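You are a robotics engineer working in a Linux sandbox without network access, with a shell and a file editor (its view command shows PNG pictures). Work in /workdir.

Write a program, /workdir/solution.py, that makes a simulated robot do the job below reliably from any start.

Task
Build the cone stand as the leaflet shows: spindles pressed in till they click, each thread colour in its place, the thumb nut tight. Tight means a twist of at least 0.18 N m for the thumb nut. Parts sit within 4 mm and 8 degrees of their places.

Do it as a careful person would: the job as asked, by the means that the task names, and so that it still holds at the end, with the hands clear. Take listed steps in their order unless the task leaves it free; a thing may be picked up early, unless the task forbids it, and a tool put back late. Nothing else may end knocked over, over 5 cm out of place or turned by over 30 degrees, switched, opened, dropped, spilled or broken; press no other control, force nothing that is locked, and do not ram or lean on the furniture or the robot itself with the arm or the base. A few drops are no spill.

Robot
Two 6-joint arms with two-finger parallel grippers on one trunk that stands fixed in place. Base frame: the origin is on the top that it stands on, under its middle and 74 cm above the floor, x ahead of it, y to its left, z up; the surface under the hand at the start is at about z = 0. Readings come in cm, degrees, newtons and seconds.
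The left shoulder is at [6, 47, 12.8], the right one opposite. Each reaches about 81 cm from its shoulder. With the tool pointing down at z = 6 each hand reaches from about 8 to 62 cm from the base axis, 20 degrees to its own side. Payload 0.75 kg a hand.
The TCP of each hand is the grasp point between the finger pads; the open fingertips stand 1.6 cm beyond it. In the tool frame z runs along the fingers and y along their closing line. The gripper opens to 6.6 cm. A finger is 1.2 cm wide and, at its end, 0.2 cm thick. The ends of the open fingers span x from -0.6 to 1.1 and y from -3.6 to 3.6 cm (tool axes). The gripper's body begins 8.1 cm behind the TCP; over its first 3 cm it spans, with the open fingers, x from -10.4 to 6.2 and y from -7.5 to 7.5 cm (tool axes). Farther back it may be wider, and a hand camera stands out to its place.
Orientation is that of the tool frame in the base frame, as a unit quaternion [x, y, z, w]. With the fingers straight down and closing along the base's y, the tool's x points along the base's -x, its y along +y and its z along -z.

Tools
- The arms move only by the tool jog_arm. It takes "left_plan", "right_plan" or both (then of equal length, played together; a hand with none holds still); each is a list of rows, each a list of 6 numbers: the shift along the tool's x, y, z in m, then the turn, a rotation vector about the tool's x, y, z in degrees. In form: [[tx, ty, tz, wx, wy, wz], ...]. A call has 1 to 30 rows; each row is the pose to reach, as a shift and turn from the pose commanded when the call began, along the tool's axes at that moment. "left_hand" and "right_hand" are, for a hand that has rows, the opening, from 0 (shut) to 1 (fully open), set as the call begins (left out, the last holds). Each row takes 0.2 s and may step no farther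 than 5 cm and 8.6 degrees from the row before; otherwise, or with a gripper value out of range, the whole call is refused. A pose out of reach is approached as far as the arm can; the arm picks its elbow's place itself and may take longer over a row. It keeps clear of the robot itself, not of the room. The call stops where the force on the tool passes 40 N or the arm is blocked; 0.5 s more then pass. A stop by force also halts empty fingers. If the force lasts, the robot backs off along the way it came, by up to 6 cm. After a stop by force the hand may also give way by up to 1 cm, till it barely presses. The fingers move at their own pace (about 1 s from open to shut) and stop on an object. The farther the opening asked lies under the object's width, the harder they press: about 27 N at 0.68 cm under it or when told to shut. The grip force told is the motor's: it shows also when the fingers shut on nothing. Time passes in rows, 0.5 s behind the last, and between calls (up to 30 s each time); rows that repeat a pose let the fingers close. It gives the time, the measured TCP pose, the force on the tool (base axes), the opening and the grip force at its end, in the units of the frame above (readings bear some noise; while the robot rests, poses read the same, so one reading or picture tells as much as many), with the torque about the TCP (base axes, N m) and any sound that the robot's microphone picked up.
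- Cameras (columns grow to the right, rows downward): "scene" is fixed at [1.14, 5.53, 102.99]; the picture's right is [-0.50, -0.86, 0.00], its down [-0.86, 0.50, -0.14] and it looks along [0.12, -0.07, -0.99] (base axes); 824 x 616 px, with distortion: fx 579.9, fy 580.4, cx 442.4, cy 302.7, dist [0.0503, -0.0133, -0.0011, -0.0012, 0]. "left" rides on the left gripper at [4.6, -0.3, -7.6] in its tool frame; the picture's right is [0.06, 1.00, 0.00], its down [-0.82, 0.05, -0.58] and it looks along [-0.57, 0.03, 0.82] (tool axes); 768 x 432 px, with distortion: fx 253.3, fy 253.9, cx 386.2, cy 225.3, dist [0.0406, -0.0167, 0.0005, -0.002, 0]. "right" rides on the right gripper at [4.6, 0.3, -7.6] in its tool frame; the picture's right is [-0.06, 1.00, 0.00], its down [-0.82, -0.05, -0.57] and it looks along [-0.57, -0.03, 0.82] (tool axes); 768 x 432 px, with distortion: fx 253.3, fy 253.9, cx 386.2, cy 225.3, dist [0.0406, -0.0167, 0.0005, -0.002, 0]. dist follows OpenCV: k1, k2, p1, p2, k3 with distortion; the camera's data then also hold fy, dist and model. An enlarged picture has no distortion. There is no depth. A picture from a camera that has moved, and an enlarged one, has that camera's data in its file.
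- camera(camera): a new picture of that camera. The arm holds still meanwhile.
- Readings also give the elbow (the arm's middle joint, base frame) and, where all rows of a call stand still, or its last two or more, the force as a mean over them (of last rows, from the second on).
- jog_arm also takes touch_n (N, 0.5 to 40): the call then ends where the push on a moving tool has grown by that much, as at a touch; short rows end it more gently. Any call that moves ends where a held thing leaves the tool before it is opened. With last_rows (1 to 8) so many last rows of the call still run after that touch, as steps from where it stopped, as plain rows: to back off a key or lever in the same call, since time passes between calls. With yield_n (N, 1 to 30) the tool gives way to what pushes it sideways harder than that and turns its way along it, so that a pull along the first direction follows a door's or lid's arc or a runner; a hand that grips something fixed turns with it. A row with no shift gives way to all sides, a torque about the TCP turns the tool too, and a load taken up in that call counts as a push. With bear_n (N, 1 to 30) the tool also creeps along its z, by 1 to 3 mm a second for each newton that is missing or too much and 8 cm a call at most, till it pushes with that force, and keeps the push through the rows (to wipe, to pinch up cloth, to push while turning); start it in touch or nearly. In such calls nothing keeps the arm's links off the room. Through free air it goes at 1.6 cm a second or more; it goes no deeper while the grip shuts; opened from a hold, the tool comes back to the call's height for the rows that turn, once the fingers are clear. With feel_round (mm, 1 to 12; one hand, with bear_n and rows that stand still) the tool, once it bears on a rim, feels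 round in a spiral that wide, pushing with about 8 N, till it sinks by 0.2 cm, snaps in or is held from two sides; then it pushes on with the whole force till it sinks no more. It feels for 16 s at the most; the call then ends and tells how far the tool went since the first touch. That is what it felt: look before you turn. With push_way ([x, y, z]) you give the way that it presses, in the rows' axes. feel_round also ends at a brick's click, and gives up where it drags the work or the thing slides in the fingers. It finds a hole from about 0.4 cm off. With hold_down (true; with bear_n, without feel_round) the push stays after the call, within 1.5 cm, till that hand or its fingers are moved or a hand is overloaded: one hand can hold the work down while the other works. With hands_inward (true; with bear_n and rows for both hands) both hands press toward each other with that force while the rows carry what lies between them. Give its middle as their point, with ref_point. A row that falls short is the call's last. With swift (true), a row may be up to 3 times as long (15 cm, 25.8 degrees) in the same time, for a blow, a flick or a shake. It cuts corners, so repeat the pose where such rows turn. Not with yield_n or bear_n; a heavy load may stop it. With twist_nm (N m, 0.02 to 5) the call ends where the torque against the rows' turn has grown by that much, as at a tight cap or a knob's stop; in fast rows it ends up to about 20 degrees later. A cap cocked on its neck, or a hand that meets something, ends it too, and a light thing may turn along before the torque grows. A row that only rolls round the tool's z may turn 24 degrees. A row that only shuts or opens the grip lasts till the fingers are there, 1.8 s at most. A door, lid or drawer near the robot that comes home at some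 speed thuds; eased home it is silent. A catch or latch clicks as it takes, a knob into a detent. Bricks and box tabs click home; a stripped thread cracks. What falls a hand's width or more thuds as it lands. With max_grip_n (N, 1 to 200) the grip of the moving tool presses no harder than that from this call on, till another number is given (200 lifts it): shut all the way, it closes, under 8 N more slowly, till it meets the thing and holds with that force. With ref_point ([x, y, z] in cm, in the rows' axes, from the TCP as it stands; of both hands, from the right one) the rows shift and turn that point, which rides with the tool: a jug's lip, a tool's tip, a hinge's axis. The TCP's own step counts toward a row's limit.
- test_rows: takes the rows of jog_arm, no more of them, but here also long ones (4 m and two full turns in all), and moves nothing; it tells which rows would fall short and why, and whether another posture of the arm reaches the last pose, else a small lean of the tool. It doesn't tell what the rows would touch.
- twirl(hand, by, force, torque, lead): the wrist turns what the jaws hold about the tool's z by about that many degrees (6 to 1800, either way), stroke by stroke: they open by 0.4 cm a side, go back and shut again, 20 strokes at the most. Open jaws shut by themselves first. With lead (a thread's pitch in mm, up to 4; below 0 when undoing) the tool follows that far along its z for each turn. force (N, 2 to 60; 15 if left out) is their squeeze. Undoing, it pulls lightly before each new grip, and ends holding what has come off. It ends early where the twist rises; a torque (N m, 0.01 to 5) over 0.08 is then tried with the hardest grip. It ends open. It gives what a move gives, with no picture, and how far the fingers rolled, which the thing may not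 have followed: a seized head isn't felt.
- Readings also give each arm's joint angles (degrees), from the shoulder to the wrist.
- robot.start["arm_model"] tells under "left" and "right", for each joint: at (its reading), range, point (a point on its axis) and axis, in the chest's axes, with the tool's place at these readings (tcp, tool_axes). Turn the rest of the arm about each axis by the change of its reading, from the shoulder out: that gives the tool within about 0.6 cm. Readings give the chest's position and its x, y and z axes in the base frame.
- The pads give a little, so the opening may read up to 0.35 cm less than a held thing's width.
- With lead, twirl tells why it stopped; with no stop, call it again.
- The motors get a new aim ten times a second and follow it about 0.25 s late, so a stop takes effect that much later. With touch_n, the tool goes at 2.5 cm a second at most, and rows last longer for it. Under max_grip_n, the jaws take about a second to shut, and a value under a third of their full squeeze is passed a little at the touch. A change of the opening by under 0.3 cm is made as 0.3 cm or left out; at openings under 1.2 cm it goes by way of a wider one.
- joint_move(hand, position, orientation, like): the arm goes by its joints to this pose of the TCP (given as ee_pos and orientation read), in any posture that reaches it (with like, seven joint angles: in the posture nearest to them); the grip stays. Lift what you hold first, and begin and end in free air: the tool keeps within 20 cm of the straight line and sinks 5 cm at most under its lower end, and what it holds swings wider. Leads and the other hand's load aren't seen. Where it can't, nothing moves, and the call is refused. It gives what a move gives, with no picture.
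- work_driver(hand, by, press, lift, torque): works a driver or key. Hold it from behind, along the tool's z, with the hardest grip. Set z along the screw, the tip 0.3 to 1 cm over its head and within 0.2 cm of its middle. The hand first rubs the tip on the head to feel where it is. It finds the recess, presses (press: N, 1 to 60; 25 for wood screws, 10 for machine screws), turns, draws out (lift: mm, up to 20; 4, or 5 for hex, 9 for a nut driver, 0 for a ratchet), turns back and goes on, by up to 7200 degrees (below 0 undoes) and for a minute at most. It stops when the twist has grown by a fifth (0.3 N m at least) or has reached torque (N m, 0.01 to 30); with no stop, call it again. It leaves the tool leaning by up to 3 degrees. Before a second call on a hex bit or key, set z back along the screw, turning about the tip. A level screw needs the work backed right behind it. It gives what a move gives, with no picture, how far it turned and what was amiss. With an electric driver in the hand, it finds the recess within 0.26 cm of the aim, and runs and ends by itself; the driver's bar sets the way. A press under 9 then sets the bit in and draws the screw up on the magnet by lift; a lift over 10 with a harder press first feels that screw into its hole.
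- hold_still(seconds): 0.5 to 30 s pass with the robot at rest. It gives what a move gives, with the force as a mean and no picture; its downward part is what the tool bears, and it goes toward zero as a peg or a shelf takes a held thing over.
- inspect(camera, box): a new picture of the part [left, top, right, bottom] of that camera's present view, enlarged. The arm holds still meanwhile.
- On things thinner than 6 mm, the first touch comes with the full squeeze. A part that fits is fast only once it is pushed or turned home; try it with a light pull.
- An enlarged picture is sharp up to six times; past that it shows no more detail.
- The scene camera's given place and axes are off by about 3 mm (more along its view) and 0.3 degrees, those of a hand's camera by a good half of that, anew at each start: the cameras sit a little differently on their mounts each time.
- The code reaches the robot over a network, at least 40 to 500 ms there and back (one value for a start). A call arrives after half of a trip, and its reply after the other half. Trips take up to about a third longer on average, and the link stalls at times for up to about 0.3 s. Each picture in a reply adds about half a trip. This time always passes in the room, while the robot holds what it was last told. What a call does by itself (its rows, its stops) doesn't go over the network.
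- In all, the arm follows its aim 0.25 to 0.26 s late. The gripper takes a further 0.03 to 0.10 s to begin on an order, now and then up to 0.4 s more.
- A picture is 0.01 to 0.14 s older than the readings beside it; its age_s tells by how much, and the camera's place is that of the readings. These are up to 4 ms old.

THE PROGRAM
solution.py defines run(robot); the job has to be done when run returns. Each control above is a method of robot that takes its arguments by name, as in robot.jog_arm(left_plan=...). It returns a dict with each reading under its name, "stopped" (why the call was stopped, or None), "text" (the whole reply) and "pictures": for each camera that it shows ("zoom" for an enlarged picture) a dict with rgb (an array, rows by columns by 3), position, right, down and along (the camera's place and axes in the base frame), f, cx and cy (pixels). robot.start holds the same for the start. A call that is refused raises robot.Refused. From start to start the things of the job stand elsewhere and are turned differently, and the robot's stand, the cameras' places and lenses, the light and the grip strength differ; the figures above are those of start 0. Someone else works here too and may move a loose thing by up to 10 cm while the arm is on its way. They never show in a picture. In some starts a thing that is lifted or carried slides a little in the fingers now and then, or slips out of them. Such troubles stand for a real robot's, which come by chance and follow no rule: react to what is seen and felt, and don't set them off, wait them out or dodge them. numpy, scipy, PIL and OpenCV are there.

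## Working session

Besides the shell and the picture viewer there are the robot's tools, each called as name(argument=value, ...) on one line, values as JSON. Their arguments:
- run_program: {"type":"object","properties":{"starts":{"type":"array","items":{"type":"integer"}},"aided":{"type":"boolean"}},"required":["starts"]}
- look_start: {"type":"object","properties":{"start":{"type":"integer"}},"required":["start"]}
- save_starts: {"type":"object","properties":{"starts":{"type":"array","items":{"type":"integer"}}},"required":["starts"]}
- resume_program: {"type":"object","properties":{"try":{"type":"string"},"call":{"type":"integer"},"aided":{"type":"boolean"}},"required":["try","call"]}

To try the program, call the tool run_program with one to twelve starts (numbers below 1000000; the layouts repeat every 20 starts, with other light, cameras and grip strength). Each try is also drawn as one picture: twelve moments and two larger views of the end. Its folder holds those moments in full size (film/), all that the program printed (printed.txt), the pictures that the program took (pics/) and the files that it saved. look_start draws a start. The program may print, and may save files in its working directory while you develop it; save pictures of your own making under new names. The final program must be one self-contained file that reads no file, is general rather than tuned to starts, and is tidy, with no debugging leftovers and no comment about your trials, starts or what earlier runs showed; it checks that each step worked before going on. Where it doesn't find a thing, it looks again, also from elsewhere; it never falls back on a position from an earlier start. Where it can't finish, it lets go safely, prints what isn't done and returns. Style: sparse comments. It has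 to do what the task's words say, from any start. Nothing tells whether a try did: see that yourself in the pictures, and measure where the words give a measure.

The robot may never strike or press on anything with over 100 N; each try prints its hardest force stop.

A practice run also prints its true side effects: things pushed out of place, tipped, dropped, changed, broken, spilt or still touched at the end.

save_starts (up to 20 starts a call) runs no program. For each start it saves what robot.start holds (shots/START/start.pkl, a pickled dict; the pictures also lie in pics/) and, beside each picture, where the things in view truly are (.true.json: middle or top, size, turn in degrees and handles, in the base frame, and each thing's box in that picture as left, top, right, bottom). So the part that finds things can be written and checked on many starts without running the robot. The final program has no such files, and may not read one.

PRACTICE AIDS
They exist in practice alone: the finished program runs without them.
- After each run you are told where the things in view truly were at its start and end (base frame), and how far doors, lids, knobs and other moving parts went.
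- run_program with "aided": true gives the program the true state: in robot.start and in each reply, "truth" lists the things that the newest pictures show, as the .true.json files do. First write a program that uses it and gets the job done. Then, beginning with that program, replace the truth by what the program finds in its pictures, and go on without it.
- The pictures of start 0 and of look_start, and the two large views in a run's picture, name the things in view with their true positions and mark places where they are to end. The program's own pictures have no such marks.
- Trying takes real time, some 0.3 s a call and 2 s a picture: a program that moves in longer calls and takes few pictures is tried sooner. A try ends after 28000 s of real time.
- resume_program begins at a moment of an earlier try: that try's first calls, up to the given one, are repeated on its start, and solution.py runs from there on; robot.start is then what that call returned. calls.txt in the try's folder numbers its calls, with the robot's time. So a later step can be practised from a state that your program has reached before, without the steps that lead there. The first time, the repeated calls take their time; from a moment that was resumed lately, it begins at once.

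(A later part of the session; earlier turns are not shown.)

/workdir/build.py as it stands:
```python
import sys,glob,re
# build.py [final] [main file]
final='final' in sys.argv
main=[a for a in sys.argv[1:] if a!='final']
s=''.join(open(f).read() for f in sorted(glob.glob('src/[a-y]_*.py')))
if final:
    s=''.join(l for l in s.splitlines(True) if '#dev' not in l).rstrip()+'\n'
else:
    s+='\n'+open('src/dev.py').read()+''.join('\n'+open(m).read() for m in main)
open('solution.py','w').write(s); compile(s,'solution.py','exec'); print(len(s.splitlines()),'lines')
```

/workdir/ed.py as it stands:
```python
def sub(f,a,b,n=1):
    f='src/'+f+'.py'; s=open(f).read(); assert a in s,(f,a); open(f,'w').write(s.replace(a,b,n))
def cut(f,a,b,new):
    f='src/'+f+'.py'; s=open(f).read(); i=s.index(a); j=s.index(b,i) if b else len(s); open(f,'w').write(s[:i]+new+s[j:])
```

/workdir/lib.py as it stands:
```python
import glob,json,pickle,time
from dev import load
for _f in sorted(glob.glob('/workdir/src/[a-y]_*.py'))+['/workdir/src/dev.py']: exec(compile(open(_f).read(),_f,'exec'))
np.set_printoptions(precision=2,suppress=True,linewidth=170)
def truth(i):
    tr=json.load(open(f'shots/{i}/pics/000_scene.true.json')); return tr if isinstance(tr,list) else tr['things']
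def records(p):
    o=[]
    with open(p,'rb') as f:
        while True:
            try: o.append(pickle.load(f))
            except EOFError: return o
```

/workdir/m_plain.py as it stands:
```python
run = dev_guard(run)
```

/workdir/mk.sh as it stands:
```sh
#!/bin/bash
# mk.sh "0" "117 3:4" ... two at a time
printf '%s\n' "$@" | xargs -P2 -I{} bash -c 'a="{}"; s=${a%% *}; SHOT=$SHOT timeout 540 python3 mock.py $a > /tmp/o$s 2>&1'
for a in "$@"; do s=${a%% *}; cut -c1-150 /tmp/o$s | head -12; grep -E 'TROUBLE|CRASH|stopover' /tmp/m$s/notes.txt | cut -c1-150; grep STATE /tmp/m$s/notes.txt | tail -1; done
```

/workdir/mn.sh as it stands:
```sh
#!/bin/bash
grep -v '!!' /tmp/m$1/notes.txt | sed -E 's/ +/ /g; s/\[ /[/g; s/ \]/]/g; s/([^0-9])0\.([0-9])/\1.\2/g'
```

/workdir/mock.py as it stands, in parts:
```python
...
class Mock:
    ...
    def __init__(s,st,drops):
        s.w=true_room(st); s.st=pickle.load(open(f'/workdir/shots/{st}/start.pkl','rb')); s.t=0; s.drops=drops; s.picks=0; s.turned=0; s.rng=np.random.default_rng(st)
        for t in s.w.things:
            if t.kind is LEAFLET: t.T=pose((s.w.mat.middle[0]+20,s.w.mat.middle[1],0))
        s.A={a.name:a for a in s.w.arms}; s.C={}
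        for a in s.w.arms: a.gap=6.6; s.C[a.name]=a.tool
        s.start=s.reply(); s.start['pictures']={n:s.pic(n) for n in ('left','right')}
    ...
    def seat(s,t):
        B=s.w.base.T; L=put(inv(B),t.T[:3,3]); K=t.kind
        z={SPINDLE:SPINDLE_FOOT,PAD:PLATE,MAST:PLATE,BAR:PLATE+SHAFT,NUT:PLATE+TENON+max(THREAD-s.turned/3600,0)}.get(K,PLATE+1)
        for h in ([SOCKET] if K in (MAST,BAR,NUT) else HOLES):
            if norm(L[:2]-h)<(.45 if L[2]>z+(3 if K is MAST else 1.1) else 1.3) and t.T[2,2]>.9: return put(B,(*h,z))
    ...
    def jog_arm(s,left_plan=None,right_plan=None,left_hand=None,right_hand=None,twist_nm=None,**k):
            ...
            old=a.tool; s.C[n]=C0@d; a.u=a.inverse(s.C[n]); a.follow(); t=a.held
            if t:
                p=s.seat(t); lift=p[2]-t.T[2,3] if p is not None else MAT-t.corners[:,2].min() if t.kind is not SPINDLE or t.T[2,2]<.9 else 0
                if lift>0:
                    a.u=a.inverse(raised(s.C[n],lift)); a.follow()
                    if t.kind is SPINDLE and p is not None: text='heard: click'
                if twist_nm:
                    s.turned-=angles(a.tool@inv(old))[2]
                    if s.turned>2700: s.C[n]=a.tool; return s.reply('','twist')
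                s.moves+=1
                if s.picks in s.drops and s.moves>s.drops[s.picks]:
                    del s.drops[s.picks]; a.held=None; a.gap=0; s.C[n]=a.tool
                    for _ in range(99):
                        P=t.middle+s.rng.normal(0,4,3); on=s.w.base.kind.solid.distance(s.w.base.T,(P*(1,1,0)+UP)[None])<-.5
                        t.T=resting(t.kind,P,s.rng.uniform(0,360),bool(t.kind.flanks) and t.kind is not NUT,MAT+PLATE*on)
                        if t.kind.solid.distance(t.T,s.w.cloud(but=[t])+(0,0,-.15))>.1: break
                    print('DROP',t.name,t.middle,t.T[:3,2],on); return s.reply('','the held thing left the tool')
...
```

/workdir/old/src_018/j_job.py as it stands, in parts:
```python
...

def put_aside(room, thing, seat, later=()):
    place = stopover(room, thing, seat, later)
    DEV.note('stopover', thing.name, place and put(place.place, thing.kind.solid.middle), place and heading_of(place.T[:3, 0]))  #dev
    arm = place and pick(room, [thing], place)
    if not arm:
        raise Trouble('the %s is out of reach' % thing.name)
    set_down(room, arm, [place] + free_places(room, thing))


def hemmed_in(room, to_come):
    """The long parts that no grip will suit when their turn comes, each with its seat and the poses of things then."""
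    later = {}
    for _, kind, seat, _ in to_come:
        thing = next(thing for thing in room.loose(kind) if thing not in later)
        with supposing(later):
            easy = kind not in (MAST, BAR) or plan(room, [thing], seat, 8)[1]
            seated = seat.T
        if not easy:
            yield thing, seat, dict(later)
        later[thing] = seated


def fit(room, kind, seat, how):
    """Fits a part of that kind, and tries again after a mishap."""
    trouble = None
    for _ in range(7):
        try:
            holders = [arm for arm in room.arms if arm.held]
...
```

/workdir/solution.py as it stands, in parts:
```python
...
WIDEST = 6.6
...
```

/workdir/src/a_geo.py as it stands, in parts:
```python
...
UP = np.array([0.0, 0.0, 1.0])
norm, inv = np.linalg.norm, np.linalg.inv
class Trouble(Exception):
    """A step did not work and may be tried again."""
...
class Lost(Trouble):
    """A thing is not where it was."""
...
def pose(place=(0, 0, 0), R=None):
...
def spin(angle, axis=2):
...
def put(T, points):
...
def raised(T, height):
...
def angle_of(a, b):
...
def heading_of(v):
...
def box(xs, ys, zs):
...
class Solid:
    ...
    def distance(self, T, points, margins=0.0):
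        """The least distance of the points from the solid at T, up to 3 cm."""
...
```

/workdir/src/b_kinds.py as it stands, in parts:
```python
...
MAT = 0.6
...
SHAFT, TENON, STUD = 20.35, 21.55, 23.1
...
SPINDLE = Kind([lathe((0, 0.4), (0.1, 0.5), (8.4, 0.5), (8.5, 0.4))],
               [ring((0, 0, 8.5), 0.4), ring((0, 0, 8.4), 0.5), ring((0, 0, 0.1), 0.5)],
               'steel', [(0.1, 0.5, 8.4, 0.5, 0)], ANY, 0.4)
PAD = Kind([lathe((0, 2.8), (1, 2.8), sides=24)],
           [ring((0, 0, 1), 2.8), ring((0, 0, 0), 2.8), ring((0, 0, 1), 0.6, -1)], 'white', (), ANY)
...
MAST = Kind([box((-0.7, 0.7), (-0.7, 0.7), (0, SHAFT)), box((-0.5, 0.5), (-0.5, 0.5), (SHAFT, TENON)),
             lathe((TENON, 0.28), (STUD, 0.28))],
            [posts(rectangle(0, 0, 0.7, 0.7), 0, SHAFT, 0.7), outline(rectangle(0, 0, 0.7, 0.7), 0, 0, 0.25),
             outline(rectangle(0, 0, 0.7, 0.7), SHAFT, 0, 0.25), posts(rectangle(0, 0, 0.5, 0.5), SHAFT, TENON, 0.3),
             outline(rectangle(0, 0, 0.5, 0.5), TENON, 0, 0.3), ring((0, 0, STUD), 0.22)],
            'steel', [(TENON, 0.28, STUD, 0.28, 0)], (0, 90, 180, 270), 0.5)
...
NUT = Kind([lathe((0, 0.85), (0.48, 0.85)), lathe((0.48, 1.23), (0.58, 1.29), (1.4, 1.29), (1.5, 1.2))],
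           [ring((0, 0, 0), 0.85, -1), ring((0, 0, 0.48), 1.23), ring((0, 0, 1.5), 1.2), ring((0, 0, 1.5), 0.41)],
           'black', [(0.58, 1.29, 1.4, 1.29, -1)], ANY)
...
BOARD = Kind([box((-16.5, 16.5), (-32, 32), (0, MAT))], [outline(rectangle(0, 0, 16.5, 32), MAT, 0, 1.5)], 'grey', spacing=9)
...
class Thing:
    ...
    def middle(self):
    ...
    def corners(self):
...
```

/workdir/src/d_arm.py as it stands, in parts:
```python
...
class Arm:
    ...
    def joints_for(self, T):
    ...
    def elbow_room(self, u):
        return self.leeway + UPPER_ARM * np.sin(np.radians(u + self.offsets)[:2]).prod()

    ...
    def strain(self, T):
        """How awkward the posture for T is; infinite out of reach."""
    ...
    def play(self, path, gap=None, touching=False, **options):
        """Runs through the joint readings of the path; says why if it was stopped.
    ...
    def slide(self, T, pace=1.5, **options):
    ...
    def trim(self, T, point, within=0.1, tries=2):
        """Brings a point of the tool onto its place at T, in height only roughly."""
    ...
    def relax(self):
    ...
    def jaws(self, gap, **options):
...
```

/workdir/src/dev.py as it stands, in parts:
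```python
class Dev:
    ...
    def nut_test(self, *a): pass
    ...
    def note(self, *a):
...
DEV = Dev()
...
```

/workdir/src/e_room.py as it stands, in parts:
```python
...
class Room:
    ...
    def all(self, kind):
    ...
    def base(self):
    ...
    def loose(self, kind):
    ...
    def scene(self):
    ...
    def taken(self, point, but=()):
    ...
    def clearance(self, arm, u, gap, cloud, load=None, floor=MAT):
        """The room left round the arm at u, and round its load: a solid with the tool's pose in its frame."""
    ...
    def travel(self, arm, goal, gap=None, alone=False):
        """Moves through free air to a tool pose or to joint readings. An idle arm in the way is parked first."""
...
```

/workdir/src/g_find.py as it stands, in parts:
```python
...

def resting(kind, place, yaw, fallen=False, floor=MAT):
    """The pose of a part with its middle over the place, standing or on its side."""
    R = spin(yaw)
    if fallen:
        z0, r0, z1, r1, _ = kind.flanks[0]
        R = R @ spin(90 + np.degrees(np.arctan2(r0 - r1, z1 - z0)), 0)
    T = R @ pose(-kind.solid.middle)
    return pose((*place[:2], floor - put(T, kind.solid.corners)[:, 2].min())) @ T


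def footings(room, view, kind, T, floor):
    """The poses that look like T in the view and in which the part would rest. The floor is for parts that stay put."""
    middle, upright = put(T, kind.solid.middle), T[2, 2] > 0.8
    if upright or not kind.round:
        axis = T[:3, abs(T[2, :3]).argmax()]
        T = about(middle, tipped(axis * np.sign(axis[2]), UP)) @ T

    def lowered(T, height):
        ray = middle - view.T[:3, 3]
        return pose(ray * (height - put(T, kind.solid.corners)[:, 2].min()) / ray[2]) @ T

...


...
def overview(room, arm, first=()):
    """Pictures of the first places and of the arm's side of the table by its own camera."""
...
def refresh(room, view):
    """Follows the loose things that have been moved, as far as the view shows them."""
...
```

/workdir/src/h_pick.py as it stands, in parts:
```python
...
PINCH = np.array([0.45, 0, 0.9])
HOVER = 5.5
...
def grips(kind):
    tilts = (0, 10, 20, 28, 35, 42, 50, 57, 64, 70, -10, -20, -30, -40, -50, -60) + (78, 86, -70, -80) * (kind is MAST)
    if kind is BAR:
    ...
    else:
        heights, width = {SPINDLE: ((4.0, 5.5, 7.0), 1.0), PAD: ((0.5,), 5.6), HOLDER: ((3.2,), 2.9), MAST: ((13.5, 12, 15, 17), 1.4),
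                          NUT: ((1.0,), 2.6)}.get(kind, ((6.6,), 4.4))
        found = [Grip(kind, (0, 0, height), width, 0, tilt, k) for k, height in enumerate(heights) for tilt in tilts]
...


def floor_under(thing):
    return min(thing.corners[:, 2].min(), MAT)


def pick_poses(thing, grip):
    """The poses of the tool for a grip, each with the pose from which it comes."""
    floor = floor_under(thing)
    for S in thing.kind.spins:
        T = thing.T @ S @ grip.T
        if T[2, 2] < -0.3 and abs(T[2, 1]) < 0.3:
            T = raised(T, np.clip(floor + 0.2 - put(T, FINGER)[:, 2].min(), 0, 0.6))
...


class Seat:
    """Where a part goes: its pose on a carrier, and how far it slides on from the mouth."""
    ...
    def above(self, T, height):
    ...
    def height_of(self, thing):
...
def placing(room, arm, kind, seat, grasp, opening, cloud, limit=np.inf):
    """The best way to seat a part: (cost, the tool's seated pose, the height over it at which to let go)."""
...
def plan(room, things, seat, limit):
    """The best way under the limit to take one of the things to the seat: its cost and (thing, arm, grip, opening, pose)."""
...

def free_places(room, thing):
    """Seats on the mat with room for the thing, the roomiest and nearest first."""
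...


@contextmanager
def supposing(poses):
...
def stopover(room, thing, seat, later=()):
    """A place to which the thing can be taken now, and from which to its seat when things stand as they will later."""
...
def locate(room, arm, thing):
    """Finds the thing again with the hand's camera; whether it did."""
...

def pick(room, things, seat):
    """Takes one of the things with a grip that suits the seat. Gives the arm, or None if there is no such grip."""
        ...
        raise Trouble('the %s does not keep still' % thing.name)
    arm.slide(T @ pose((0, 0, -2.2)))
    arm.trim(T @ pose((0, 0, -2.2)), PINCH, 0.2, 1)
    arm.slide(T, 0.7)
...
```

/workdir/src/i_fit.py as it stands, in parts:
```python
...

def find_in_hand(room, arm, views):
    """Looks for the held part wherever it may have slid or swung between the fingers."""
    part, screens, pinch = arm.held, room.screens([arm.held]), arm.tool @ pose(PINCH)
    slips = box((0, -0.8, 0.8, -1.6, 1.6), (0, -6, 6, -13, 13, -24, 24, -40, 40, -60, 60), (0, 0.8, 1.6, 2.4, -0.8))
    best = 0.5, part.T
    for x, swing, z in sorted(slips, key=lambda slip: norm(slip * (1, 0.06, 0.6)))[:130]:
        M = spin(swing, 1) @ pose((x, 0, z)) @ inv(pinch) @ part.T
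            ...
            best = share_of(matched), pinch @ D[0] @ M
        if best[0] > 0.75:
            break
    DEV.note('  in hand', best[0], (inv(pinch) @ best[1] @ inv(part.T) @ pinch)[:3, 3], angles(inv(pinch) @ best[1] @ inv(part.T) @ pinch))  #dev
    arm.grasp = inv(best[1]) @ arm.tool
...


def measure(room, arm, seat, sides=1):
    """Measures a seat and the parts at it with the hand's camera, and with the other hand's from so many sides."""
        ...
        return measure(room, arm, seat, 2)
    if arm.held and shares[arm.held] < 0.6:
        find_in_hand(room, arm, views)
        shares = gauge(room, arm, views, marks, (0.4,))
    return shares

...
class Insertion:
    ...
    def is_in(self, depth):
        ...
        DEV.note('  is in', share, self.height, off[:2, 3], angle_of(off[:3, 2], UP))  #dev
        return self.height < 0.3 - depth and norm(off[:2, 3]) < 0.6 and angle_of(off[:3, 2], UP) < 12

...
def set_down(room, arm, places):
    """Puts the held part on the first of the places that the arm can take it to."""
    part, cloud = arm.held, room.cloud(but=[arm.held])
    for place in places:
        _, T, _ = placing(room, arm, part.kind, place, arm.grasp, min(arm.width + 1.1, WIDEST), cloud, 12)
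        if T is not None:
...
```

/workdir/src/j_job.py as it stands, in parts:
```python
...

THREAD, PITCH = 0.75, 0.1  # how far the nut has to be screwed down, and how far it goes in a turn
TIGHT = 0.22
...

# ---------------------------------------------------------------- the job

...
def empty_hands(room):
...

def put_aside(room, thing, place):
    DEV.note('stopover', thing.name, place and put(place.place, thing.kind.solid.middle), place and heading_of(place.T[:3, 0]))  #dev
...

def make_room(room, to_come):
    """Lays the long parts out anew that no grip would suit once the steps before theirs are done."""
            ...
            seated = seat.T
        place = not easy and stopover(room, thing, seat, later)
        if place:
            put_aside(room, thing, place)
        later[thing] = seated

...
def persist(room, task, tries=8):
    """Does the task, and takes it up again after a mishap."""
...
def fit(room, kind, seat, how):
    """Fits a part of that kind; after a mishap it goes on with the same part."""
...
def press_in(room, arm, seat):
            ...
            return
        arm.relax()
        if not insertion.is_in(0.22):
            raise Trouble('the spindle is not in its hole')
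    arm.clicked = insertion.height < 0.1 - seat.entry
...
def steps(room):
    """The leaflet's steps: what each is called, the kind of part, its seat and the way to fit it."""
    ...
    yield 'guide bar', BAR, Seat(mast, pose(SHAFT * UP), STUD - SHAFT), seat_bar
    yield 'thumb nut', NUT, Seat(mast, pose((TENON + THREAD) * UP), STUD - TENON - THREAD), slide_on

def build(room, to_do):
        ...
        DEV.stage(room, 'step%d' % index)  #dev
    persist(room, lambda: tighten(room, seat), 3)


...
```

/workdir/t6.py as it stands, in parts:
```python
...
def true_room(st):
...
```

```bash
cd /workdir && cat > /tmp/e3.py <<'E'
import sys; sys.path.insert(0,'/workdir')
from ed import *
# ---- the nut
cut('j_job','THREAD, PITCH =','# ---------------------------------------------------------------- the job','''NUT_FOOT = TENON + 0.15
THREAD, PITCH = 0.6, 0.1  # how far the nut has to be screwed down, and how far it goes in a turn
NUT_OPENING = 4.4
TIGHT = 0.24


def strokes_for(room, nut, at, span):
    """The arm and the grip that turn the nut farthest in one stroke, with the first and the last angle."""
    cloud, best = room.cloud(but=[nut]), (np.inf,)
    for arm, grip in product(room.arms, grips(NUT)):
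        costs = []
        for angle in range(0, 360, 10):
            T = at(grip, angle, THREAD)
            cost = max(arm.strain(T), arm.strain(T @ pose((0, 0, -3))) - 4)
            costs.append(cost if cost < 4 and room.clearance(arm, arm.joints_for(T), NUT_OPENING, cloud) > 0.2 else np.inf)
        for first, length in product(range(36), range(4, span // 10 + 1)):
            cost = grip.cost + max(costs[k % 36] for k in range(first, first + length + 1)) - length
            if cost < best[0]:
                best = cost, arm, grip, 10 * (first + length), 10 * first
    if best[0] == np.inf:
        raise Trouble('the thumb nut is out of reach')
    return best[1:]


def tighten(room, span):
    """Screws the nut down in strokes of up to that span, till the twist ends two of them in a row."""
    nut, axis = room.all(NUT)[0], Seat(room.all(MAST)[0], pose(NUT_FOOT * UP), 1.0)

    def at(grip, angle, height):
        return axis.above(pose(axis.T[:3, 3], room.base.T) @ spin(angle) @ grip.T, height)

    def arc(begin, end, step):
        return [arm.joints_for(at(grip, angle, height)) for angle in np.linspace(begin, end, int(abs(end - begin) / step) + 2)[1:]]

    def seen_height(sides):
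        for sides in range(sides, 3):
            if measure(room, arm, axis, sides)[nut] > 0.5:
                DEV.note('  nut', axis.height_of(nut), sides)  #dev
                return np.clip(axis.height_of(nut), 0, THREAD + 0.2)
        nut.carrier = None
        raise Lost(nut)

    arm, grip, first, last = strokes_for(room, nut, at, span)
    DEV.note('strokes', arm.name, angle_of(grip.T[:3, 2], -UP), first, last)  #dev
    room.travel(arm, at(grip, first, THREAD) @ pose((0, 0, -3)), NUT_OPENING)
    height, stops = seen_height(1), 0
    arm.slide(at(grip, first, height), 0.7)
    for stroke in range(int(1.5 * 360 * THREAD / PITCH / (first - last)) + 6):
        if stroke % 4 == 0 or stops:
            height = seen_height(min(stops, 1))
        if stops >= 2 and height < 0.3:
            DEV.nut_test(room, arm, at, grip, first, height)  #dev
            return arm.slide(arm.tool @ pose((0, 0, -3)), 1.0)
        arm.trim(at(grip, first, height), PINCH, 0.12, 3)
        if norm(put(at(grip, first, height), PINCH) - put(arm.tool, PINCH)) > 0.6:
            raise Trouble('the hand does not get to the thumb nut')
        arm.play([arm.u] * 3, 0, touching=True, max_grip_n=22)
        if not 2 < arm.gap < 3:
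            raise Trouble('the fingers missed the thumb nut')
        end = first - 36 if stops else last
        path = arc(first, end, 2 if stops else 4)
        stopped = arm.play(path + path[-1:], touching=True, twist_nm=TIGHT)
        angle = first - (first - end) * (norm(np.array(path) - arm.u, axis=1).argmin() + 1) / len(path) if stopped else end
        DEV.nut(arm, 'stroke %d %.0f %s' % (stroke, first - angle, stopped and stopped[11:17] + stopped[29:55]))  #dev
        if stopped and 'torque' not in stopped or arm.gap < 2:
            raise Trouble('the fingers slid off the thumb nut')
        stops = stops + 1 if stopped else 0
        height = max(height - PITCH * (first - angle) / 360, 0)
        arm.jaws(NUT_OPENING)
        arm.play(arc(angle, first, 7.5))
    raise Trouble('the thumb nut does not get tight')


''')
sub('j_job',"Seat(mast, pose((TENON + THREAD) * UP), STUD - TENON - THREAD), slide_on","Seat(mast, pose((NUT_FOOT + THREAD) * UP), STUD - NUT_FOOT - THREAD), slide_on")
sub('j_job',"""    persist(room, lambda: tighten(room, seat), 3)
""","""    spans = iter((110, 60, 40, 40, 40))

    def screw_on():
        if room.loose(NUT):
            fit(room, NUT, seat, slide_on)
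        tighten(room, next(spans))

    persist(room, screw_on, 5)
""")
# ---- withdraw, is_in, find_in_hand
sub('i_fit',"""    arm.relax()
    cloud = room.cloud(but=[arm.held])
""","""    if not arm.held and arm.squeeze > 2 and arm.gap > 0.6:
        arm.jaws(min(arm.gap + 1.5, WIDEST))
    arm.relax()
    cloud = room.cloud(but=[arm.held])
""")
sub('i_fit',"return self.height < 0.3 - depth and norm(off[:2, 3]) < 0.6","return share > 0.4 and self.height < 0.3 - depth and norm(off[:2, 3]) < 0.6")
sub('i_fit',"def find_in_hand(room, arm, views):","def find_in_hand(room, arm, views, enough):")
sub('i_fit',"(0, -6, 6, -13, 13, -24, 24, -40, 40, -60, 60)","(0, -6, 6, -13, 13, -24, 24, -36, 36, -50, 50, -65, 65, -80, 80)")
sub('i_fit',"slip * (1, 0.06, 0.6)))[:130]","slip * (1, 0.035, 0.6)))[:220]")
sub('i_fit',"        if best[0] > 0.75:\n            break\n    DEV.note('  in hand'","        if best[0] > enough:\n            break\n    DEV.note('  in hand'")
sub('i_fit',"""    if arm.held and shares[arm.held] < 0.6:
        find_in_hand(room, arm, views)
""","""    enough = 0.78 if arm.held and arm.held.kind in (SPINDLE, MAST) else 0.62  # a rod that has slid differs only at its ends
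    if arm.held and shares[arm.held] < enough:
        find_in_hand(room, arm, views, enough + 0.08)
""")
# ---- set down
sub('i_fit',"""    for place in places:
        _, T, _ = placing(""","""    for place in places + free_places(room, part, pose(R=part.T))[:150]:
        _, T, _ = placing(""")
cut('h_pick','def free_places(room, thing):','@contextmanager','''def free_places(room, thing, R=None):
    """Seats on the mat with room for the thing, the roomiest and nearest first. It is tilted as R, else as it would rest."""
    kind, cloud = thing.kind, put(inv(room.mat.T), room.cloud(but=[thing]))
    cloud = cloud[cloud[:, 2] < 3]
    if R is None:
        R = resting(kind, (0, 0), 0, kind in (SPINDLE, MAST) or bool(kind.flanks) and thing.T[2, 2] < 0.6)
    places = []
    for yaw in [0] if kind.round and R[2, 2] > 0.999 else range(0, 360, 30):
        stance = grounded(kind, spin(yaw) @ R, (0, 0), MAT)
        half = abs(put(stance, kind.solid.corners)[:, :2]).max(0)
        for place in box(range(-12, 13, 3), range(-30, 31, 3), (0,)):
            T = pose(place) @ stance
            if (abs(place[:2]) + np.minimum(half, 4) < BOARD.solid.high[:2] - 0.5).all():
                spare = kind.solid.distance(T, cloud)
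                if spare > 1.5 and not room.taken(put(room.mat.T, place + 1.5 * UP), [thing]):
                    places.append((norm((put(room.mat.T, place) - thing.middle)[:2]) - 10 * spare, T))
    return [Seat(room.mat, T, 0) for _, T in sorted(places, key=lambda pair: pair[0])]


''')
cut('g_find','def resting(','def footings(','''def grounded(kind, R, place, floor):
    """The pose of a part that is turned as R, touches the floor and has its middle over the place."""
    T = pose(R=R) @ pose(-kind.solid.middle)
    return pose((*place[:2], floor - put(T, kind.solid.corners)[:, 2].min())) @ T


def resting(kind, place, yaw, fallen=False, floor=MAT):
    """The pose of a part that stands or lies on its side."""
    R = spin(yaw)
    if fallen:
        z0, r0, z1, r1, _ = kind.flanks[0]
        R = R @ spin(90 + np.degrees(np.arctan2(r0 - r1, z1 - z0)), 0)
    return grounded(kind, R, place, floor)


''')
sub('i_fit',"free_places(room, part, pose(R=part.T))","free_places(room, part, part.T)")
# ---- grips, pick
sub('h_pick',"-50, -60) + (78, 86, -70, -80) * (kind is MAST)","-50, -60) + (78, 86, 95, -70, -80, -95) * bool(kind.flanks)")
sub('h_pick',"""HOLDER: ((3.2,), 2.9), MAST: ((13.5, 12, 15, 17), 1.4),
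                          NUT""","""HOLDER: ((3.2, 3.9), 2.8), MAST: ((13.5, 12, 15, 17), 1.4),
                          NUT""")
sub('h_pick',"return min(thing.corners[:, 2].min(), MAT)","return np.clip(thing.corners[:, 2].min(), 0, MAT)")
sub('h_pick',"""    floor = floor_under(thing)
    for S in thing.kind.spins:
        T = thing.T @ S @ grip.T
""","""    kind, floor = thing.kind, floor_under(thing)
    for end, S in product([thing.T] + [thing.T @ kind.flip] * (kind is SPINDLE and not thing.carrier), kind.spins):
        T = end @ S @ grip.T
""")
cut('h_pick',"""    arm.slide(T @ pose((0, 0, -2.2)))
""",None,'''    if not close_on(arm, T, grip.width, 12 if thing.kind is PAD else 200):
        arm.failures.append(arm.joints_for(T))
        arm.jaws(opening)
        arm.slide(T @ pose((0, 0, -HOVER)))
        raise Trouble('the fingers missed the %s' % thing.name)
    if thing.T[:3, 2] @ (T @ inv(grip.T))[:3, 2] < 0:
        thing.T = thing.T @ thing.kind.flip
    miss = put(inv(T), put(arm.tool, PINCH)) - PINCH
    DEV.note('grip', thing.name, arm.gap, grip.width, miss, arm.squeeze)  #dev
    arm.held, arm.grasp, arm.width = thing, inv(thing.T) @ T @ pose(miss * (1, 0, 1)), arm.gap
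    thing.carrier = None
    arm.slide(raised(arm.tool, 3.5), 1.0)
    return arm


''')
sub('h_pick','def pick(room, things, seat):','''def close_on(arm, T, width, squeeze):
    """Goes in to T and shuts the fingers; whether they have met something that wide."""
    arm.slide(T @ pose((0, 0, -2.2)))
    arm.trim(T @ pose((0, 0, -2.2)), PINCH, 0.2, 1)
    arm.slide(T, 0.7)
    if arm.force[2] > 9:  # the fingertips stand on the table
        T = raised(T, put(arm.tool, PINCH)[2] - put(T, PINCH)[2] + 0.15)
        arm.play([arm.joints_for(raised(T, 0.3))] * 2)
    arm.trim(T, PINCH, 0.1, 3)
    DEV.note('  at', put(arm.tool, PINCH) - put(T, PINCH), 'F', arm.force)  #dev
    if norm(put(arm.tool, PINCH) - put(T, PINCH)) > 0.7:
        return False
    arm.jaws(0, max_grip_n=squeeze)
    return width - 0.8 < arm.gap < width + 0.6


def pick(room, things, seat):''')
cut('j_job','def put_aside(','def make_room(','''def put_aside(room, thing, seat, later=()):
    """Takes the thing to a stopover on its way to the seat; whether there is one."""
    place = stopover(room, thing, seat, later)
    DEV.note('stopover', thing.name, place and put(place.place, thing.kind.solid.middle), place and heading_of(place.T[:3, 0]))  #dev
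    arm = place and pick(room, [thing], place)
    if arm:
        set_down(room, arm, [place] + free_places(room, thing))
    return bool(arm)


def fetch(room, things, seat):
    """Takes one of the things, by way of a stopover on the mat if no grip suits both its place and its seat."""
    empty_hands(room)
    for _ in range(3):
        refresh(room, room.scene())
        arm = pick(room, things, seat)
        if arm:
            return arm
        if not any(put_aside(room, thing, seat) for thing in things):
            arm = min(room.arms, key=lambda arm: norm(arm.shoulder - things[0].middle))
            next(overview(room, arm, [things[0].middle]), None)
            if not locate(room, arm, things[0]):
                raise Lost(things[0])
    raise Trouble('no grip suits the %s' % things[0].name)


''')
sub('j_job',"""        place = not easy and stopover(room, thing, seat, later)
        if place:
            put_aside(room, thing, place)
""","""        if not easy:
            put_aside(room, thing, seat, later)
""")
E
python3 /tmp/e3.py && sed -i "s/if s.turned>2700: s.C\[n\]=a.tool; return s.reply('','twist')/if s.turned>2190: s.C[n]=a.tool; return s.reply('','stopped in row 1 (left hand): the torque')/; s/PLATE+TENON+max/PLATE+NUT_FOOT+max/" mock.py && python3 build.py m_plain.py && cat t6.py && grep -h "the torq" runs/020_start117/notes.txt | head -2; grep -h "at \[" runs/020_start1*/notes.txt | head -2; grep -h -c "" runs/020_start1*/notes.txt | head -1
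```

```text
2114 lines
from lib import *
import lib,os,sys
class F: pass
def true_room(st):
    f=F(); f.start=pickle.load(open(f'/workdir/shots/{st}/start.pkl','rb')); room=Room(f)
    for a in room.arms: a.u=a.home
    tr=truth(st); k=0
    for t in tr:
        n,c=t['name'],t['centre']
        K={'cone stand base':BASE,'foam pad':PAD,'cone holder':HOLDER,'thread cone':CONES[k%3],'steel spindle':SPINDLE,'thumb nut':NUT,'square mast':MAST,'thread guide bar':BAR}.get(n)
        if K is None: continue
        k+=n=='thread cone'; R=np.eye(4)
        if K is BASE: R=spin(t['yaw']+90)
        if K is BAR: R=spin(t['yaw']+90)
        if K is MAST: R=spin(90,0)
        room.things.append(Thing(n,K,pose(c)@R@pose(-K.solid.middle)))
    sp=np.mean([t.T[:3,3] for t in room.all(SPINDLE)],0); room.things.append(Thing('block',BLOCK,pose(sp-.5*UP)))
    m=room.all(MAST)[0].middle; room.things.append(Thing('leaf',LEAFLET,pose((m[0]+5,m[1]-2,0))))
    room.mat=Thing('mat',BOARD,pose((m[0]-13.5,m[1]-.4,0)))
    return room
  !! left call 712 stops so far: 1 / stopped in row 17 (left hand): the torque grew by the amount asked; the commanded pose is now the measured one
stroke 16 122 stopped in row 17 (left hand): the torque grew ase 88. 0 bar 86. 0 [29.3, 2.9, 25.0] 110. Fz 6.9 Tz -0.09 gap 2.48 13.7
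plan spindle left 0.71 3.2 tilt 20. at [0. 0. 4.] [-66.77 -27.08 153.06  -3.71  33.25  12.21]
plan spindle left 0.28 3.2 tilt 10. at [0. 0. 4.] [-70.95 -11.27 137.88  -3.11  43.2   22.13]
519
```

```bash
cd /workdir && python3 - <<'E'
from ed import *
sub('h_pick',"T = raised(T, put(arm.tool, PINCH)[2] - put(T, PINCH)[2] + 0.15)","T = raised(T, np.clip(put(arm.tool, PINCH)[2] - put(T, PINCH)[2] + 0.15, 0.1, 0.5))")
E
cat > t27.py <<'E'
# every part of every layout: is there a plan at its turn?
from t6 import *
from dev import load as pic
for st in map(int,sys.argv[1:]):
    os.chdir('/workdir'); room=true_room(st); os.chdir('/tmp/w'); t0=time.time(); o=''
    room.mat.T=pose((room.base.middle[0]-2,room.base.middle[1],0)); room.arms[1].leeway=LEEWAY+np.clip(1.5-room.mat.middle[1],0,4)
    for name,K,seat,how in steps(room):
        L=room.loose(K); c,ch=plan(room,L,seat,20)
        if ch: t=ch[0]; o+=' %s%d/%.0f'%(ch[1].name[0],angle_of(ch[2].T[:3,2],-UP),c)
        else:
            t=L[0]; p=stopover(room,t,seat); o+=' [%s %s %s]'%(t.name[-6:],t.middle[:2].round(),'via %.0f'%DEV.cost if p else 'NONE')
        t.T=seat.T; t.carrier=seat.carrier
    print(st,o,'%.0fs'%(time.time()-t0),flush=True)
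E
(python3 t27.py 100 101 102 103 104 105 106 107 108 109 > /tmp/a1 2>&1 &  python3 t27.py 110 111 112 113 114 115 116 117 118 119 > /tmp/a2 2>&1; wait); cat /tmp/a1 /tmp/a2
```

```text
100  l20/1 l0/0 l10/0 l0/1 l10/1 l20/2 r10/1 r20/2 r10/1 r0/0 r20/1 r0/0 r50/4 r28/7 l28/2 14s
101  r20/1 l20/1 l0/0 l20/2 l10/1 r42/5 r0/0 r10/1 r10/1 r0/0 r10/1 r0/0 r50/4 r28/3 l50/4 14s
102  l20/1 l10/0 l10/1 l0/1 l10/1 l20/3 r20/1 r28/2 r20/2 r0/0 r20/1 r0/0 r50/4 r28/6 l28/2 14s
103  l28/2 l10/0 l0/0 l20/2 l10/1 l28/4 r10/0 r28/2 r20/2 r10/1 r28/2 r0/0 r50/4 [de bar [22. -2.] via 7] l42/3 16s
104  l20/1 l0/0 l0/0 l10/1 l10/1 l20/2 r20/1 r35/3 r0/0 r20/1 r35/3 r10/0 r50/4 [de bar [21.  2.] via 8] l35/2 16s
105  l20/1 l0/0 l10/0 l0/1 l10/1 l20/2 r20/2 r20/2 r20/2 r10/0 r28/2 r0/0 r50/4 l28/11 l28/1 14s
106  l20/1 l0/0 l10/0 l10/1 l10/1 l20/2 r10/1 r20/2 r35/4 r0/0 r20/1 r0/0 r50/4 r28/6 l35/2 13s
Traceback (most recent call last):
  File "/workdir/t27.py", line 8, in <module>
    L=room.loose(K); c,ch=plan(room,L,seat,20)
                          ~~~~^^^^^^^^^^^^^^^^
  File "/workdir/src/h_pick.py", line 106, in plan
    kind, clouds = things[0].kind, {thing: room.cloud(but=[thing]) for thing in things}
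                   ~~~~~~^^^
IndexError: list index out of range
110  l20/1 l10/0 l0/0 l10/2 l10/1 l28/2 r10/1 r28/2 r0/0 r20/1 r35/2 r0/0 r50/4 [de bar [22. -2.] via 8] l42/3 16s
111  l20/1 l0/0 l10/0 l0/1 l10/1 l20/2 r20/2 r28/2 r20/2 r10/0 r20/1 r0/0 r50/4 r28/9 l28/2 14s
112  l20/1 l10/0 l0/0 l10/1 l10/1 l28/2 r10/1 r28/2 r20/2 r20/1 r28/2 r0/0 r50/4 [de bar [20. -1.] via 7] l35/3 16s
113  l20/1 l0/0 l10/0 l10/1 l10/1 l20/3 r0/0 r20/2 r40/4 r0/0 r20/1 r0/0 r50/4 r28/6 l35/2 14s
114  l10/0 l0/0 l0/0 l0/1 l10/1 l10/2 r20/1 r35/3 r20/2 r20/1 l35/2 r0/0 r50/4 l28/5 l28/1 15s
Traceback (most recent call last):
  File "/workdir/t27.py", line 8, in <module>
    L=room.loose(K); c,ch=plan(room,L,seat,20)
                          ~~~~^^^^^^^^^^^^^^^^
  File "/workdir/src/h_pick.py", line 106, in plan
    kind, clouds = things[0].kind, {thing: room.cloud(but=[thing]) for thing in things}
                   ~~~~~~^^^
IndexError: list index out of range
```

```bash
cd /workdir && sed -i 's/L=room.loose(K); c,ch/L=room.loose(K)\n        if not L: continue\n        c,ch/' t27.py && (python3 t27.py 107 108 109 115 > /tmp/a1 2>&1 &  python3 t27.py 116 117 118 119 > /tmp/a2 2>&1; wait); cat /tmp/a1 /tmp/a2; python3 - <<'E'
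from t6 import *
for st in range(100,120):
    print(st,' '.join('%s(%.0f,%.0f)'%(t['name'][-4:],*t['centre'][:2]) for t in truth(st) if t['name'] in('cone holder','foam pad','thread cone','thumb nut')))
E
```

```text
107  l20/1 l10/0 l10/0 l10/1 l10/1 l20/2 r0/1 r20/3 r0/0 r20/1 r0/0 r50/4 r28/5 l35/2 13s
108  l20/1 l0/0 l10/0 l10/1 l10/1 l20/3 r0/0 r20/1 r20/2 r0/0 r20/1 r0/0 r50/4 r28/5 l35/2 14s
109  l20/1 l0/0 l10/0 l10/1 l10/1 l20/3 r20/2 r20/2 r20/2 r0/0 r20/1 r0/0 r50/4 r28/6 l35/2 16s
115  l10/0 l0/0 l0/0 l0/1 l10/1 l10/1 r10/1 r28/3 r10/1 r28/2 r0/0 r50/4 l28/5 l20/1 13s
116  l20/1 l0/0 l10/0 l10/1 l10/1 l20/3 r10/1 r20/2 r20/2 r0/0 r20/1 r0/0 r50/4 r28/6 l35/2 15s
117  l20/1 l10/0 l0/0 l10/1 l20/2 l0/1 r20/1 r28/2 r35/4 r28/1 r10/0 r35/4 [e mast [43.  3.] NONE] [de bar [17.  3.] via 5] l20/1 115s
118  l20/1 l0/0 l10/0 l10/1 l10/1 l20/2 r0/0 r28/2 r64/9 r0/0 r20/1 r0/0 r50/4 r28/6 l35/2 13s
119  l28/1 l10/0 l0/0 l20/2 l10/1 l28/3 r10/0 r20/2 r10/1 r10/0 r28/1 r0/0 r50/8 r35/7 l42/3 13s
100  pad(23,31) lder(9,-16) cone(23,-20)  pad(24,17) lder(12,-24) cone(31,-20)  pad(33,29) lder(18,-36) cone(28,-28)  nut(37,19)
101  pad(30,18) lder(21,-33) cone(29,-26)  pad(29,11) lder(12,-23) cone(37,-24)  pad(41,16) lder(13,-29) cone(33,-37)  nut(39,8)
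102  pad(40,26) lder(10,-32) cone(23,-21)  pad(23,16) lder(5,-25) cone(33,-24)  pad(30,28) lder(10,-16) cone(28,-34)  nut(36,14)
103  pad(36,27) lder(28,-27) cone(32,-19)  pad(35,17) lder(12,-34) cone(39,-21)  pad(44,32) lder(32,-34) cone(41,-32)  nut(43,16)
104  pad(32,31) lder(15,-17) cone(33,-15)  pad(35,20) lder(23,-11) cone(43,-20)  pad(46,29) lder(24,-27) cone(46,-27)  nut(45,21)
105  pad(24,28) lder(10,-19) cone(24,-18)  pad(22,19) lder(12,-27) cone(35,-19)  pad(32,24) lder(15,-34) cone(38,-30)  nut(36,16)
106  pad(29,31) lder(14,-15) cone(25,-22)  pad(32,18) lder(4,-14) cone(37,-19)  pad(41,24) lder(8,-28) cone(24,-32)  nut(39,14)
107  pad(24,26) cone(27,-20)  pad(23,16) lder(13,-21) cone(34,-24)  pad(38,25) lder(11,-32) cone(26,-36)  nut(36,13)
108  pad(23,31) lder(15,-16) cone(24,-21)  pad(26,15) lder(9,-30) cone(33,-20)  pad(34,31) lder(20,-28) cone(36,-32)  nut(34,20)
109  pad(23,30) lder(14,-35) cone(25,-22)  pad(27,20) lder(8,-16) cone(36,-24)  pad(41,25) lder(11,-26) cone(38,-32)  nut(39,17)
110  pad(50,26) lder(27,-23) cone(34,-21)  pad(34,16) lder(16,-19) cone(44,-20)  pad(36,28) lder(26,-32) cone(37,-30)  nut(50,14)
111  pad(22,27) lder(12,-29) cone(30,-19)  pad(23,16) lder(6,-20) cone(38,-16)  pad(37,30) lder(19,-34) cone(28,-30)  nut(35,15)
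112  pad(36,31) lder(17,-26) cone(33,-19)  pad(35,20) lder(24,-27) cone(47,-21)  pad(51,27) lder(18,-36) cone(40,-32)  nut(47,17)
113  pad(24,31) lder(2,-15) cone(24,-21)  pad(24,16) lder(14,-20) cone(32,-24)  pad(38,30) lder(6,-26) cone(29,-33)  nut(32,19)
114  pad(32,30) lder(14,-18) cone(29,-15)  pad(28,22) lder(19,-16) cone(42,-14)  pad(40,37) lder(16,-30) cone(39,-29)  nut(36,20)
115  pad(24,33) lder(19,-26) cone(27,-17)  pad(28,20) lder(16,-12) cone(36,-20)  pad(36,33) cone(28,-28)  nut(36,24)
116  pad(22,27) lder(9,-19) cone(18,-22)  pad(26,16) lder(9,-26) cone(37,-19)  pad(39,32) lder(18,-35) cone(32,-34)  nut(32,13)
117  pad(28,33) lder(8,-15) cone(31,-15)  pad(30,23) lder(18,-12) cone(41,-19)  pad(39,33) lder(16,-31) cone(33,-28)  nut(36,19)
118  pad(31,32) lder(-3,-10) cone(26,-23)  pad(26,17) lder(20,-32) cone(37,-21)  pad(40,29) lder(4,-24) cone(30,-32)  nut(36,17)
119  pad(46,24) lder(16,-22) cone(32,-20)  pad(29,16) lder(24,-27) cone(43,-21)  pad(36,30) lder(17,-33) cone(30,-33)  nut(36,14)
```

```bash
cd /workdir && ./mk.sh 117 118 2>&1 | tail -30
```

```text
CRASH ValueError('operands could not be broadcast together with shapes (3,) (6,) ')
117 calls 0 sim 0 cpu 0
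CRASH Traceback (most recent call last):
CRASH ValueError('operands could not be broadcast together with shapes (3,) (6,) ')
118 calls 0 sim 0 cpu 0
CRASH Traceback (most recent call last):
```

```bash
cd /workdir && head -30 /tmp/m117/notes.txt
```

```text
CRASH Traceback (most recent call last):
  File "/workdir/src/dev.py", line 80, in run
    try: f(Counted(robot))
         ~^^^^^^^^^^^^^^^^
  File "/workdir/src/j_job.py", line 303, in run
    build(room, to_do)
    ~~~~~^^^^^^^^^^^^^
  File "/workdir/src/j_job.py", line 267, in build
    persist(room, lambda: get_ready(room), 3)
    ~~~~~~~^^^^^^^^^^^^^^^^^^^^^^^^^^^^^^^^^^
  File "/workdir/src/j_job.py", line 190, in persist
    return task()
  File "/workdir/src/j_job.py", line 267, in <lambda>
    persist(room, lambda: get_ready(room), 3)
                          ~~~~~~~~~^^^^^^
  File "/workdir/src/j_job.py", line 101, in get_ready
    views = [find_base(room)]
             ~~~~~~~~~^^^^^^
  File "/workdir/src/j_job.py", line 83, in find_base
    room.travel(arm, arm.home + swing * np.eye(6)[0], WIDEST)
    ~~~~~~~~~~~^^^^^^^^^^^^^^^^^^^^^^^^^^^^^^^^^^^^^^^^^^^^^^
  File "/workdir/src/e_room.py", line 144, in travel
    way = self.route(arm, goal)
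  File "/workdir/src/e_room.py", line 126, in route
    ways.append([start] + [lifted(u, height, out) for u, out in (
                           ~~~~~~^^^^^^^^^^^^^^^^
  File "/workdir/src/e_room.py", line 109, in lifted
    while arm.elbow_room(np.r_[u[0], fold(out, height)]) < 0.5:
          ~~~~~~~~~~~~~~^^^^^^^^^^^^^^^^^^^^^^^^^^^^^^^^
  File "/workdir/src/d_arm.py", line 68, in elbow_room
```

```bash
cd /workdir && python3 - <<'E'
from ed import *
sub('d_arm',"np.sin(np.radians(u + self.offsets)[:2]).prod()","np.sin(np.radians(u[:2] + self.offsets[:2])).prod()")
E
./mk.sh 117 118 2>&1 | tail -30
```

```text
stopover mast [ -9.  -24.    1.3] 179.98
stopover guide bar [ 3.  27.   1.2] -150.02
stopover mast None None
stopover mast None None
stopover mast None None
TROUBLE Trouble('no grip suits the mast') call 449
stopover mast None None
STATE step11 call 437 time 680.
The cone stand is built.
118 calls 623 sim 1179 cpu 132
STATE step14 call 521 time 860.2
```

```bash
cd /workdir && ./mn.sh 117 | grep -vE 'gauge|trim|watch|sunk|lined|is in|  at|SEATED|press|CLICK' | awk '/step8/{f=1} f' | cut -c1-170 | head -40; grep -E "stopover|plan mast|plan guide|found mast" runs/020_start117/notes.txt | cut -c1-170
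```

```text
STATE step8 call 324 time 510.8
stopover mast [-9. -24. 1.3] 179.98
plan mast right 9.9 2.7 tilt 70. at [0. 0. 12.] [49.12 48.64 53.78 14.57 62.87 134.11]
locate mast [.78 .31 .85 .77 .5 .88 .7] moved [.21 -21.46 -.22] z 2.02 tilt 90.01
stopover guide bar [3. 27. 1.2] -150.02
plan guide bar left .81 4. tilt 0. at [-6.4 -2.8 .95] [-70.66 25.22 94.68 -.03 59.9 19.61]
locate guide bar [.89 .96 .84] moved [-.04 -.04 .13] z .74 tilt 0.
 at [.02 .01 -0.] F [0 0 0]
grip guide bar 1.75 1.8 [.01 .02 0.] 0
plan yellow cone right 1.39 6.6 tilt 20. at [0. 0. 6.6] [39.53 9.11 110.62 -1.94 36.62 -4.72]
locate yellow cone [.83 .87 .72] moved [0. .06 -.15] z .58 tilt .02
 at [.02 -.02 0.] F [0 0 0]
grip yellow cone 4.35 4.4 [0. -.03 -0.] 0
STATE step9 call 377 time 601.
plan red cone right .5 6.6 tilt 10. at [0. 0. 6.6] [52.14 9.04 108.08 1.06 52.5 -8.58]
locate red cone [.84 .87 .72] moved [-.04 .02 .01] z .62 tilt .06
 at [.01 -.01 -0.] F [0 0 0]
grip red cone 4.35 4.4 [0. -.02 -0.] 0
STATE step10 call 407 time 638.
plan blue cone right 3.43 6.6 tilt 35. at [0. 0. 6.6] [22.04 -12.64 141.36 44.25 29.34 -73.06]
locate blue cone [.81 .86 .71] moved [.02 .12 -.06] z .61 tilt .04
 at [-0. -0. -0.] F [0 0 0]
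grip blue cone 4.35 4.4 [0. 0. 0.] 0
explore [3. 2.2]
 explored 4 3
STATE step11 call 437 time 680.
stopover mast None None
locate mast [.81 .28 .4 .3 .39 .73 .49] moved [-.03 21.43 0.] z 2.03 tilt 89.99
stopover mast None None
locate mast [.69 .37 .93 .71 .29 .6 .5] moved [0. -.01 .01] z 2.03 tilt 90.
stopover mast None None
locate mast [.7 .36 .93 .72 .3 .6 .5] moved [0. 0. 0.] z 2.03 tilt 90.
TROUBLE Trouble('no grip suits the mast') call 449
stopover mast None None
locate mast [.69 .57 .97 .81 .49 .73 .58] moved [-.02 .01 -.01] z 2.02 tilt 90.01
found mast 0.82 [41.76  3.98  2.04] 0.06 [0.82 0.74 0.7 ]
found mast 0.83 [42.86  3.37  2.04] 0.07 [0.83 0.77 0.7 ]
stopover mast [ -9.  -27.    1.3] 90.
plan mast right 12.04 2.7 tilt 70. at [ 0.  0. 12.] [ 49.77  51.84  48.71  12.32  65.71 -45.02]
stopover guide bar [ 3.  24.   1.2] 120.
plan guide bar left 1.63 3.5 tilt 10. at [-3.5   0.    1.03] [-71.14  31.15  85.98  -8.45  66.47 -67.05]
plan mast right 3.78 3.6 tilt 57. at [ 0.   0.  13.5] [ 39.59  19.01 114.57  18.74  75.67  29.18]
plan guide bar left 4.04 4.8 tilt 20. at [0.   0.   1.13] [-28.21  -2.99 139.88 -21.23  27.59  50.46]
```

```bash
cd /workdir && grep -nE "mast" runs/020_start104/notes.txt | grep -vE "gauge" | cut -c1-170 | head -20; cat t23.py; for r in runs/0{17,18,20}*; do ls $r | grep -E '^f[0-9]+_mast' | tr '\n' ' '; echo $r; done
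```

```text
13:found mast 0.91 [46.44  2.37  1.85] -0.29 [0.91 0.82 0.67]
325:plan mast right 4.61 3.6 tilt 57. at [ 0.   0.  13.5] [ 43.09  46.06  64.82  27.59  48.55 118.08]
326:locate mast 0.83 [0.96 0.97] moved [ 0.24 -0.09  0.  ] z 1.86 free 90.35 [0.03 0.   0.13]
329:grip mast 1.33 1.4 [ 0.05  0.17 -0.05] 29.
331:TROUBLE Lost('the mast is not where it was') call 448
332:   TRUE trouble square mast [46.7, 2.4, 2.0] 33. 90 [1.3, 2.7]
333:refresh mast 0.9 [ 0.44 -0.38  0.08]
334:again mast 2 1 [0.62 0.57 0.52 0.51 0.43 0.39] [47.44  1.98  1.4 ] [ 0.   -1.   -0.01]
335:again mast 42 2 [0.63 0.6  0.6  0.59 0.56 0.54] [47.15  2.03  2.04] [-0.01 -1.   -0.  ]
336:again mast 12 72 [0.86 0.78 0.77 0.58 0.56 0.54] [45.97  1.92  1.41] [ 0.15 -0.99  0.  ]
337:plan mast right 5.76 3.6 tilt 60. at [ 0.   0.  13.5] [ 42.46  50.11  55.34  24.87  58.81 -66.08]
338:locate mast 0.78 [0.56 0.69] moved [-0.4   1.61  0.01] z 1.43 free 91.09 [ 0.19 -0.93  0.98]
339:plan mast right 4.96 3.6 tilt 57. at [ 0.   0.  13.5] [ 42.55  50.35  57.05  28.67  55.93 111.35]
340:locate mast 0.81 [0.9  0.89] moved [  3.34 -23.16   0.02] z 1.45 free 89.79 [0.01 0.11 0.25]
341:plan mast left 5.01 3.6 tilt 50. at [ 0.   0.  13.5] [-37.51  35.45  86.51 -49.45  33.83  78.26]
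342:locate mast 0.81 [0.58 0.84] moved [-2.98 19.47  0.05] z 1.49 free 90.16 [-0.25  1.6   0.57]
343:plan mast right 5.86 3.6 tilt 57. at [ 0.  0. 12.] [ 40.68  47.28  62.97  30.08  54.58 107.59]
344:locate mast 0.88 [0.94 0.97] moved [0.06 1.93 0.02] z 1.51 free 89.31 [-0.    0.08  0.1 ]
345:TROUBLE Trouble('the mast does not keep still') call 461
346:plan mast right 5.12 3.6 tilt 50. at [ 0.   0.  13.5] [39.13 47.08 66.55 40.19 51.17 99.06]
import sys,pickle,numpy as np
from lib import *
import lib
def load(run,tag):
    class R: start={}
    return dev_load(R,pickle.load(open('runs/%s/state_%s.pkl'%(run,tag),'rb')))
def moves(run):
    f=open('runs/%s/moves.pkl'%run,'rb'); M=[]
    while True:
        try: M.append(pickle.load(f))
        except EOFError: break
    T={round(float(l.split()[1]),1):int(l.split()[0]) for l in open('runs/%s/calls.txt'%run) if l.split()[0].isdigit()}
    return {T.get(round(m[-1]['time'],1),-1):m for m in M}
if __name__=='__main__':
    room=load('020_start100','step14'); M=moves('020_start100'); L,R=room.arms
    for c in (744,746,748,749,750):
        if c not in M: continue
        r=M[c][-1]; L.read(r); R.read(r); print(c,L.u.round(),L.force,R.force)
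    for u in M[749][2][::2]:
        print(u.round(), round(room.clearance(R,u,3.9,L.cloud()),1), round(room.clearance(R,u,3.9,room.cloud(but=room.all(NUT))),1), R.tool_at(u)[:3,3].round(1))
f001_mast_0.jpg runs/017_start1
f001_mast_0.jpg runs/017_start14
f001_mast_0.jpg f002_mast_0.jpg f003_mast_0.jpg runs/017_start17
f001_mast_0.jpg runs/017_start19
f001_mast_0.jpg runs/018_start1
runs/018_start14
f001_mast_0.jpg runs/018_start17
f001_mast_0.jpg runs/018_start19
f052_mast_0.jpg runs/020_start100
runs/020_start101
runs/020_start103
f053_mast_0.jpg f054_mast_0.jpg f055_mast_0.jpg f056_mast_0.jpg f057_mast_0.jpg f058_mast_0.jpg runs/020_start104
runs/020_start107
runs/020_start110
runs/020_start111
runs/020_start112
runs/020_start114
f039_mast_0.jpg f053_mast_0.jpg runs/020_start117
runs/020_start118
f051_mast_0.jpg runs/020_start119
```

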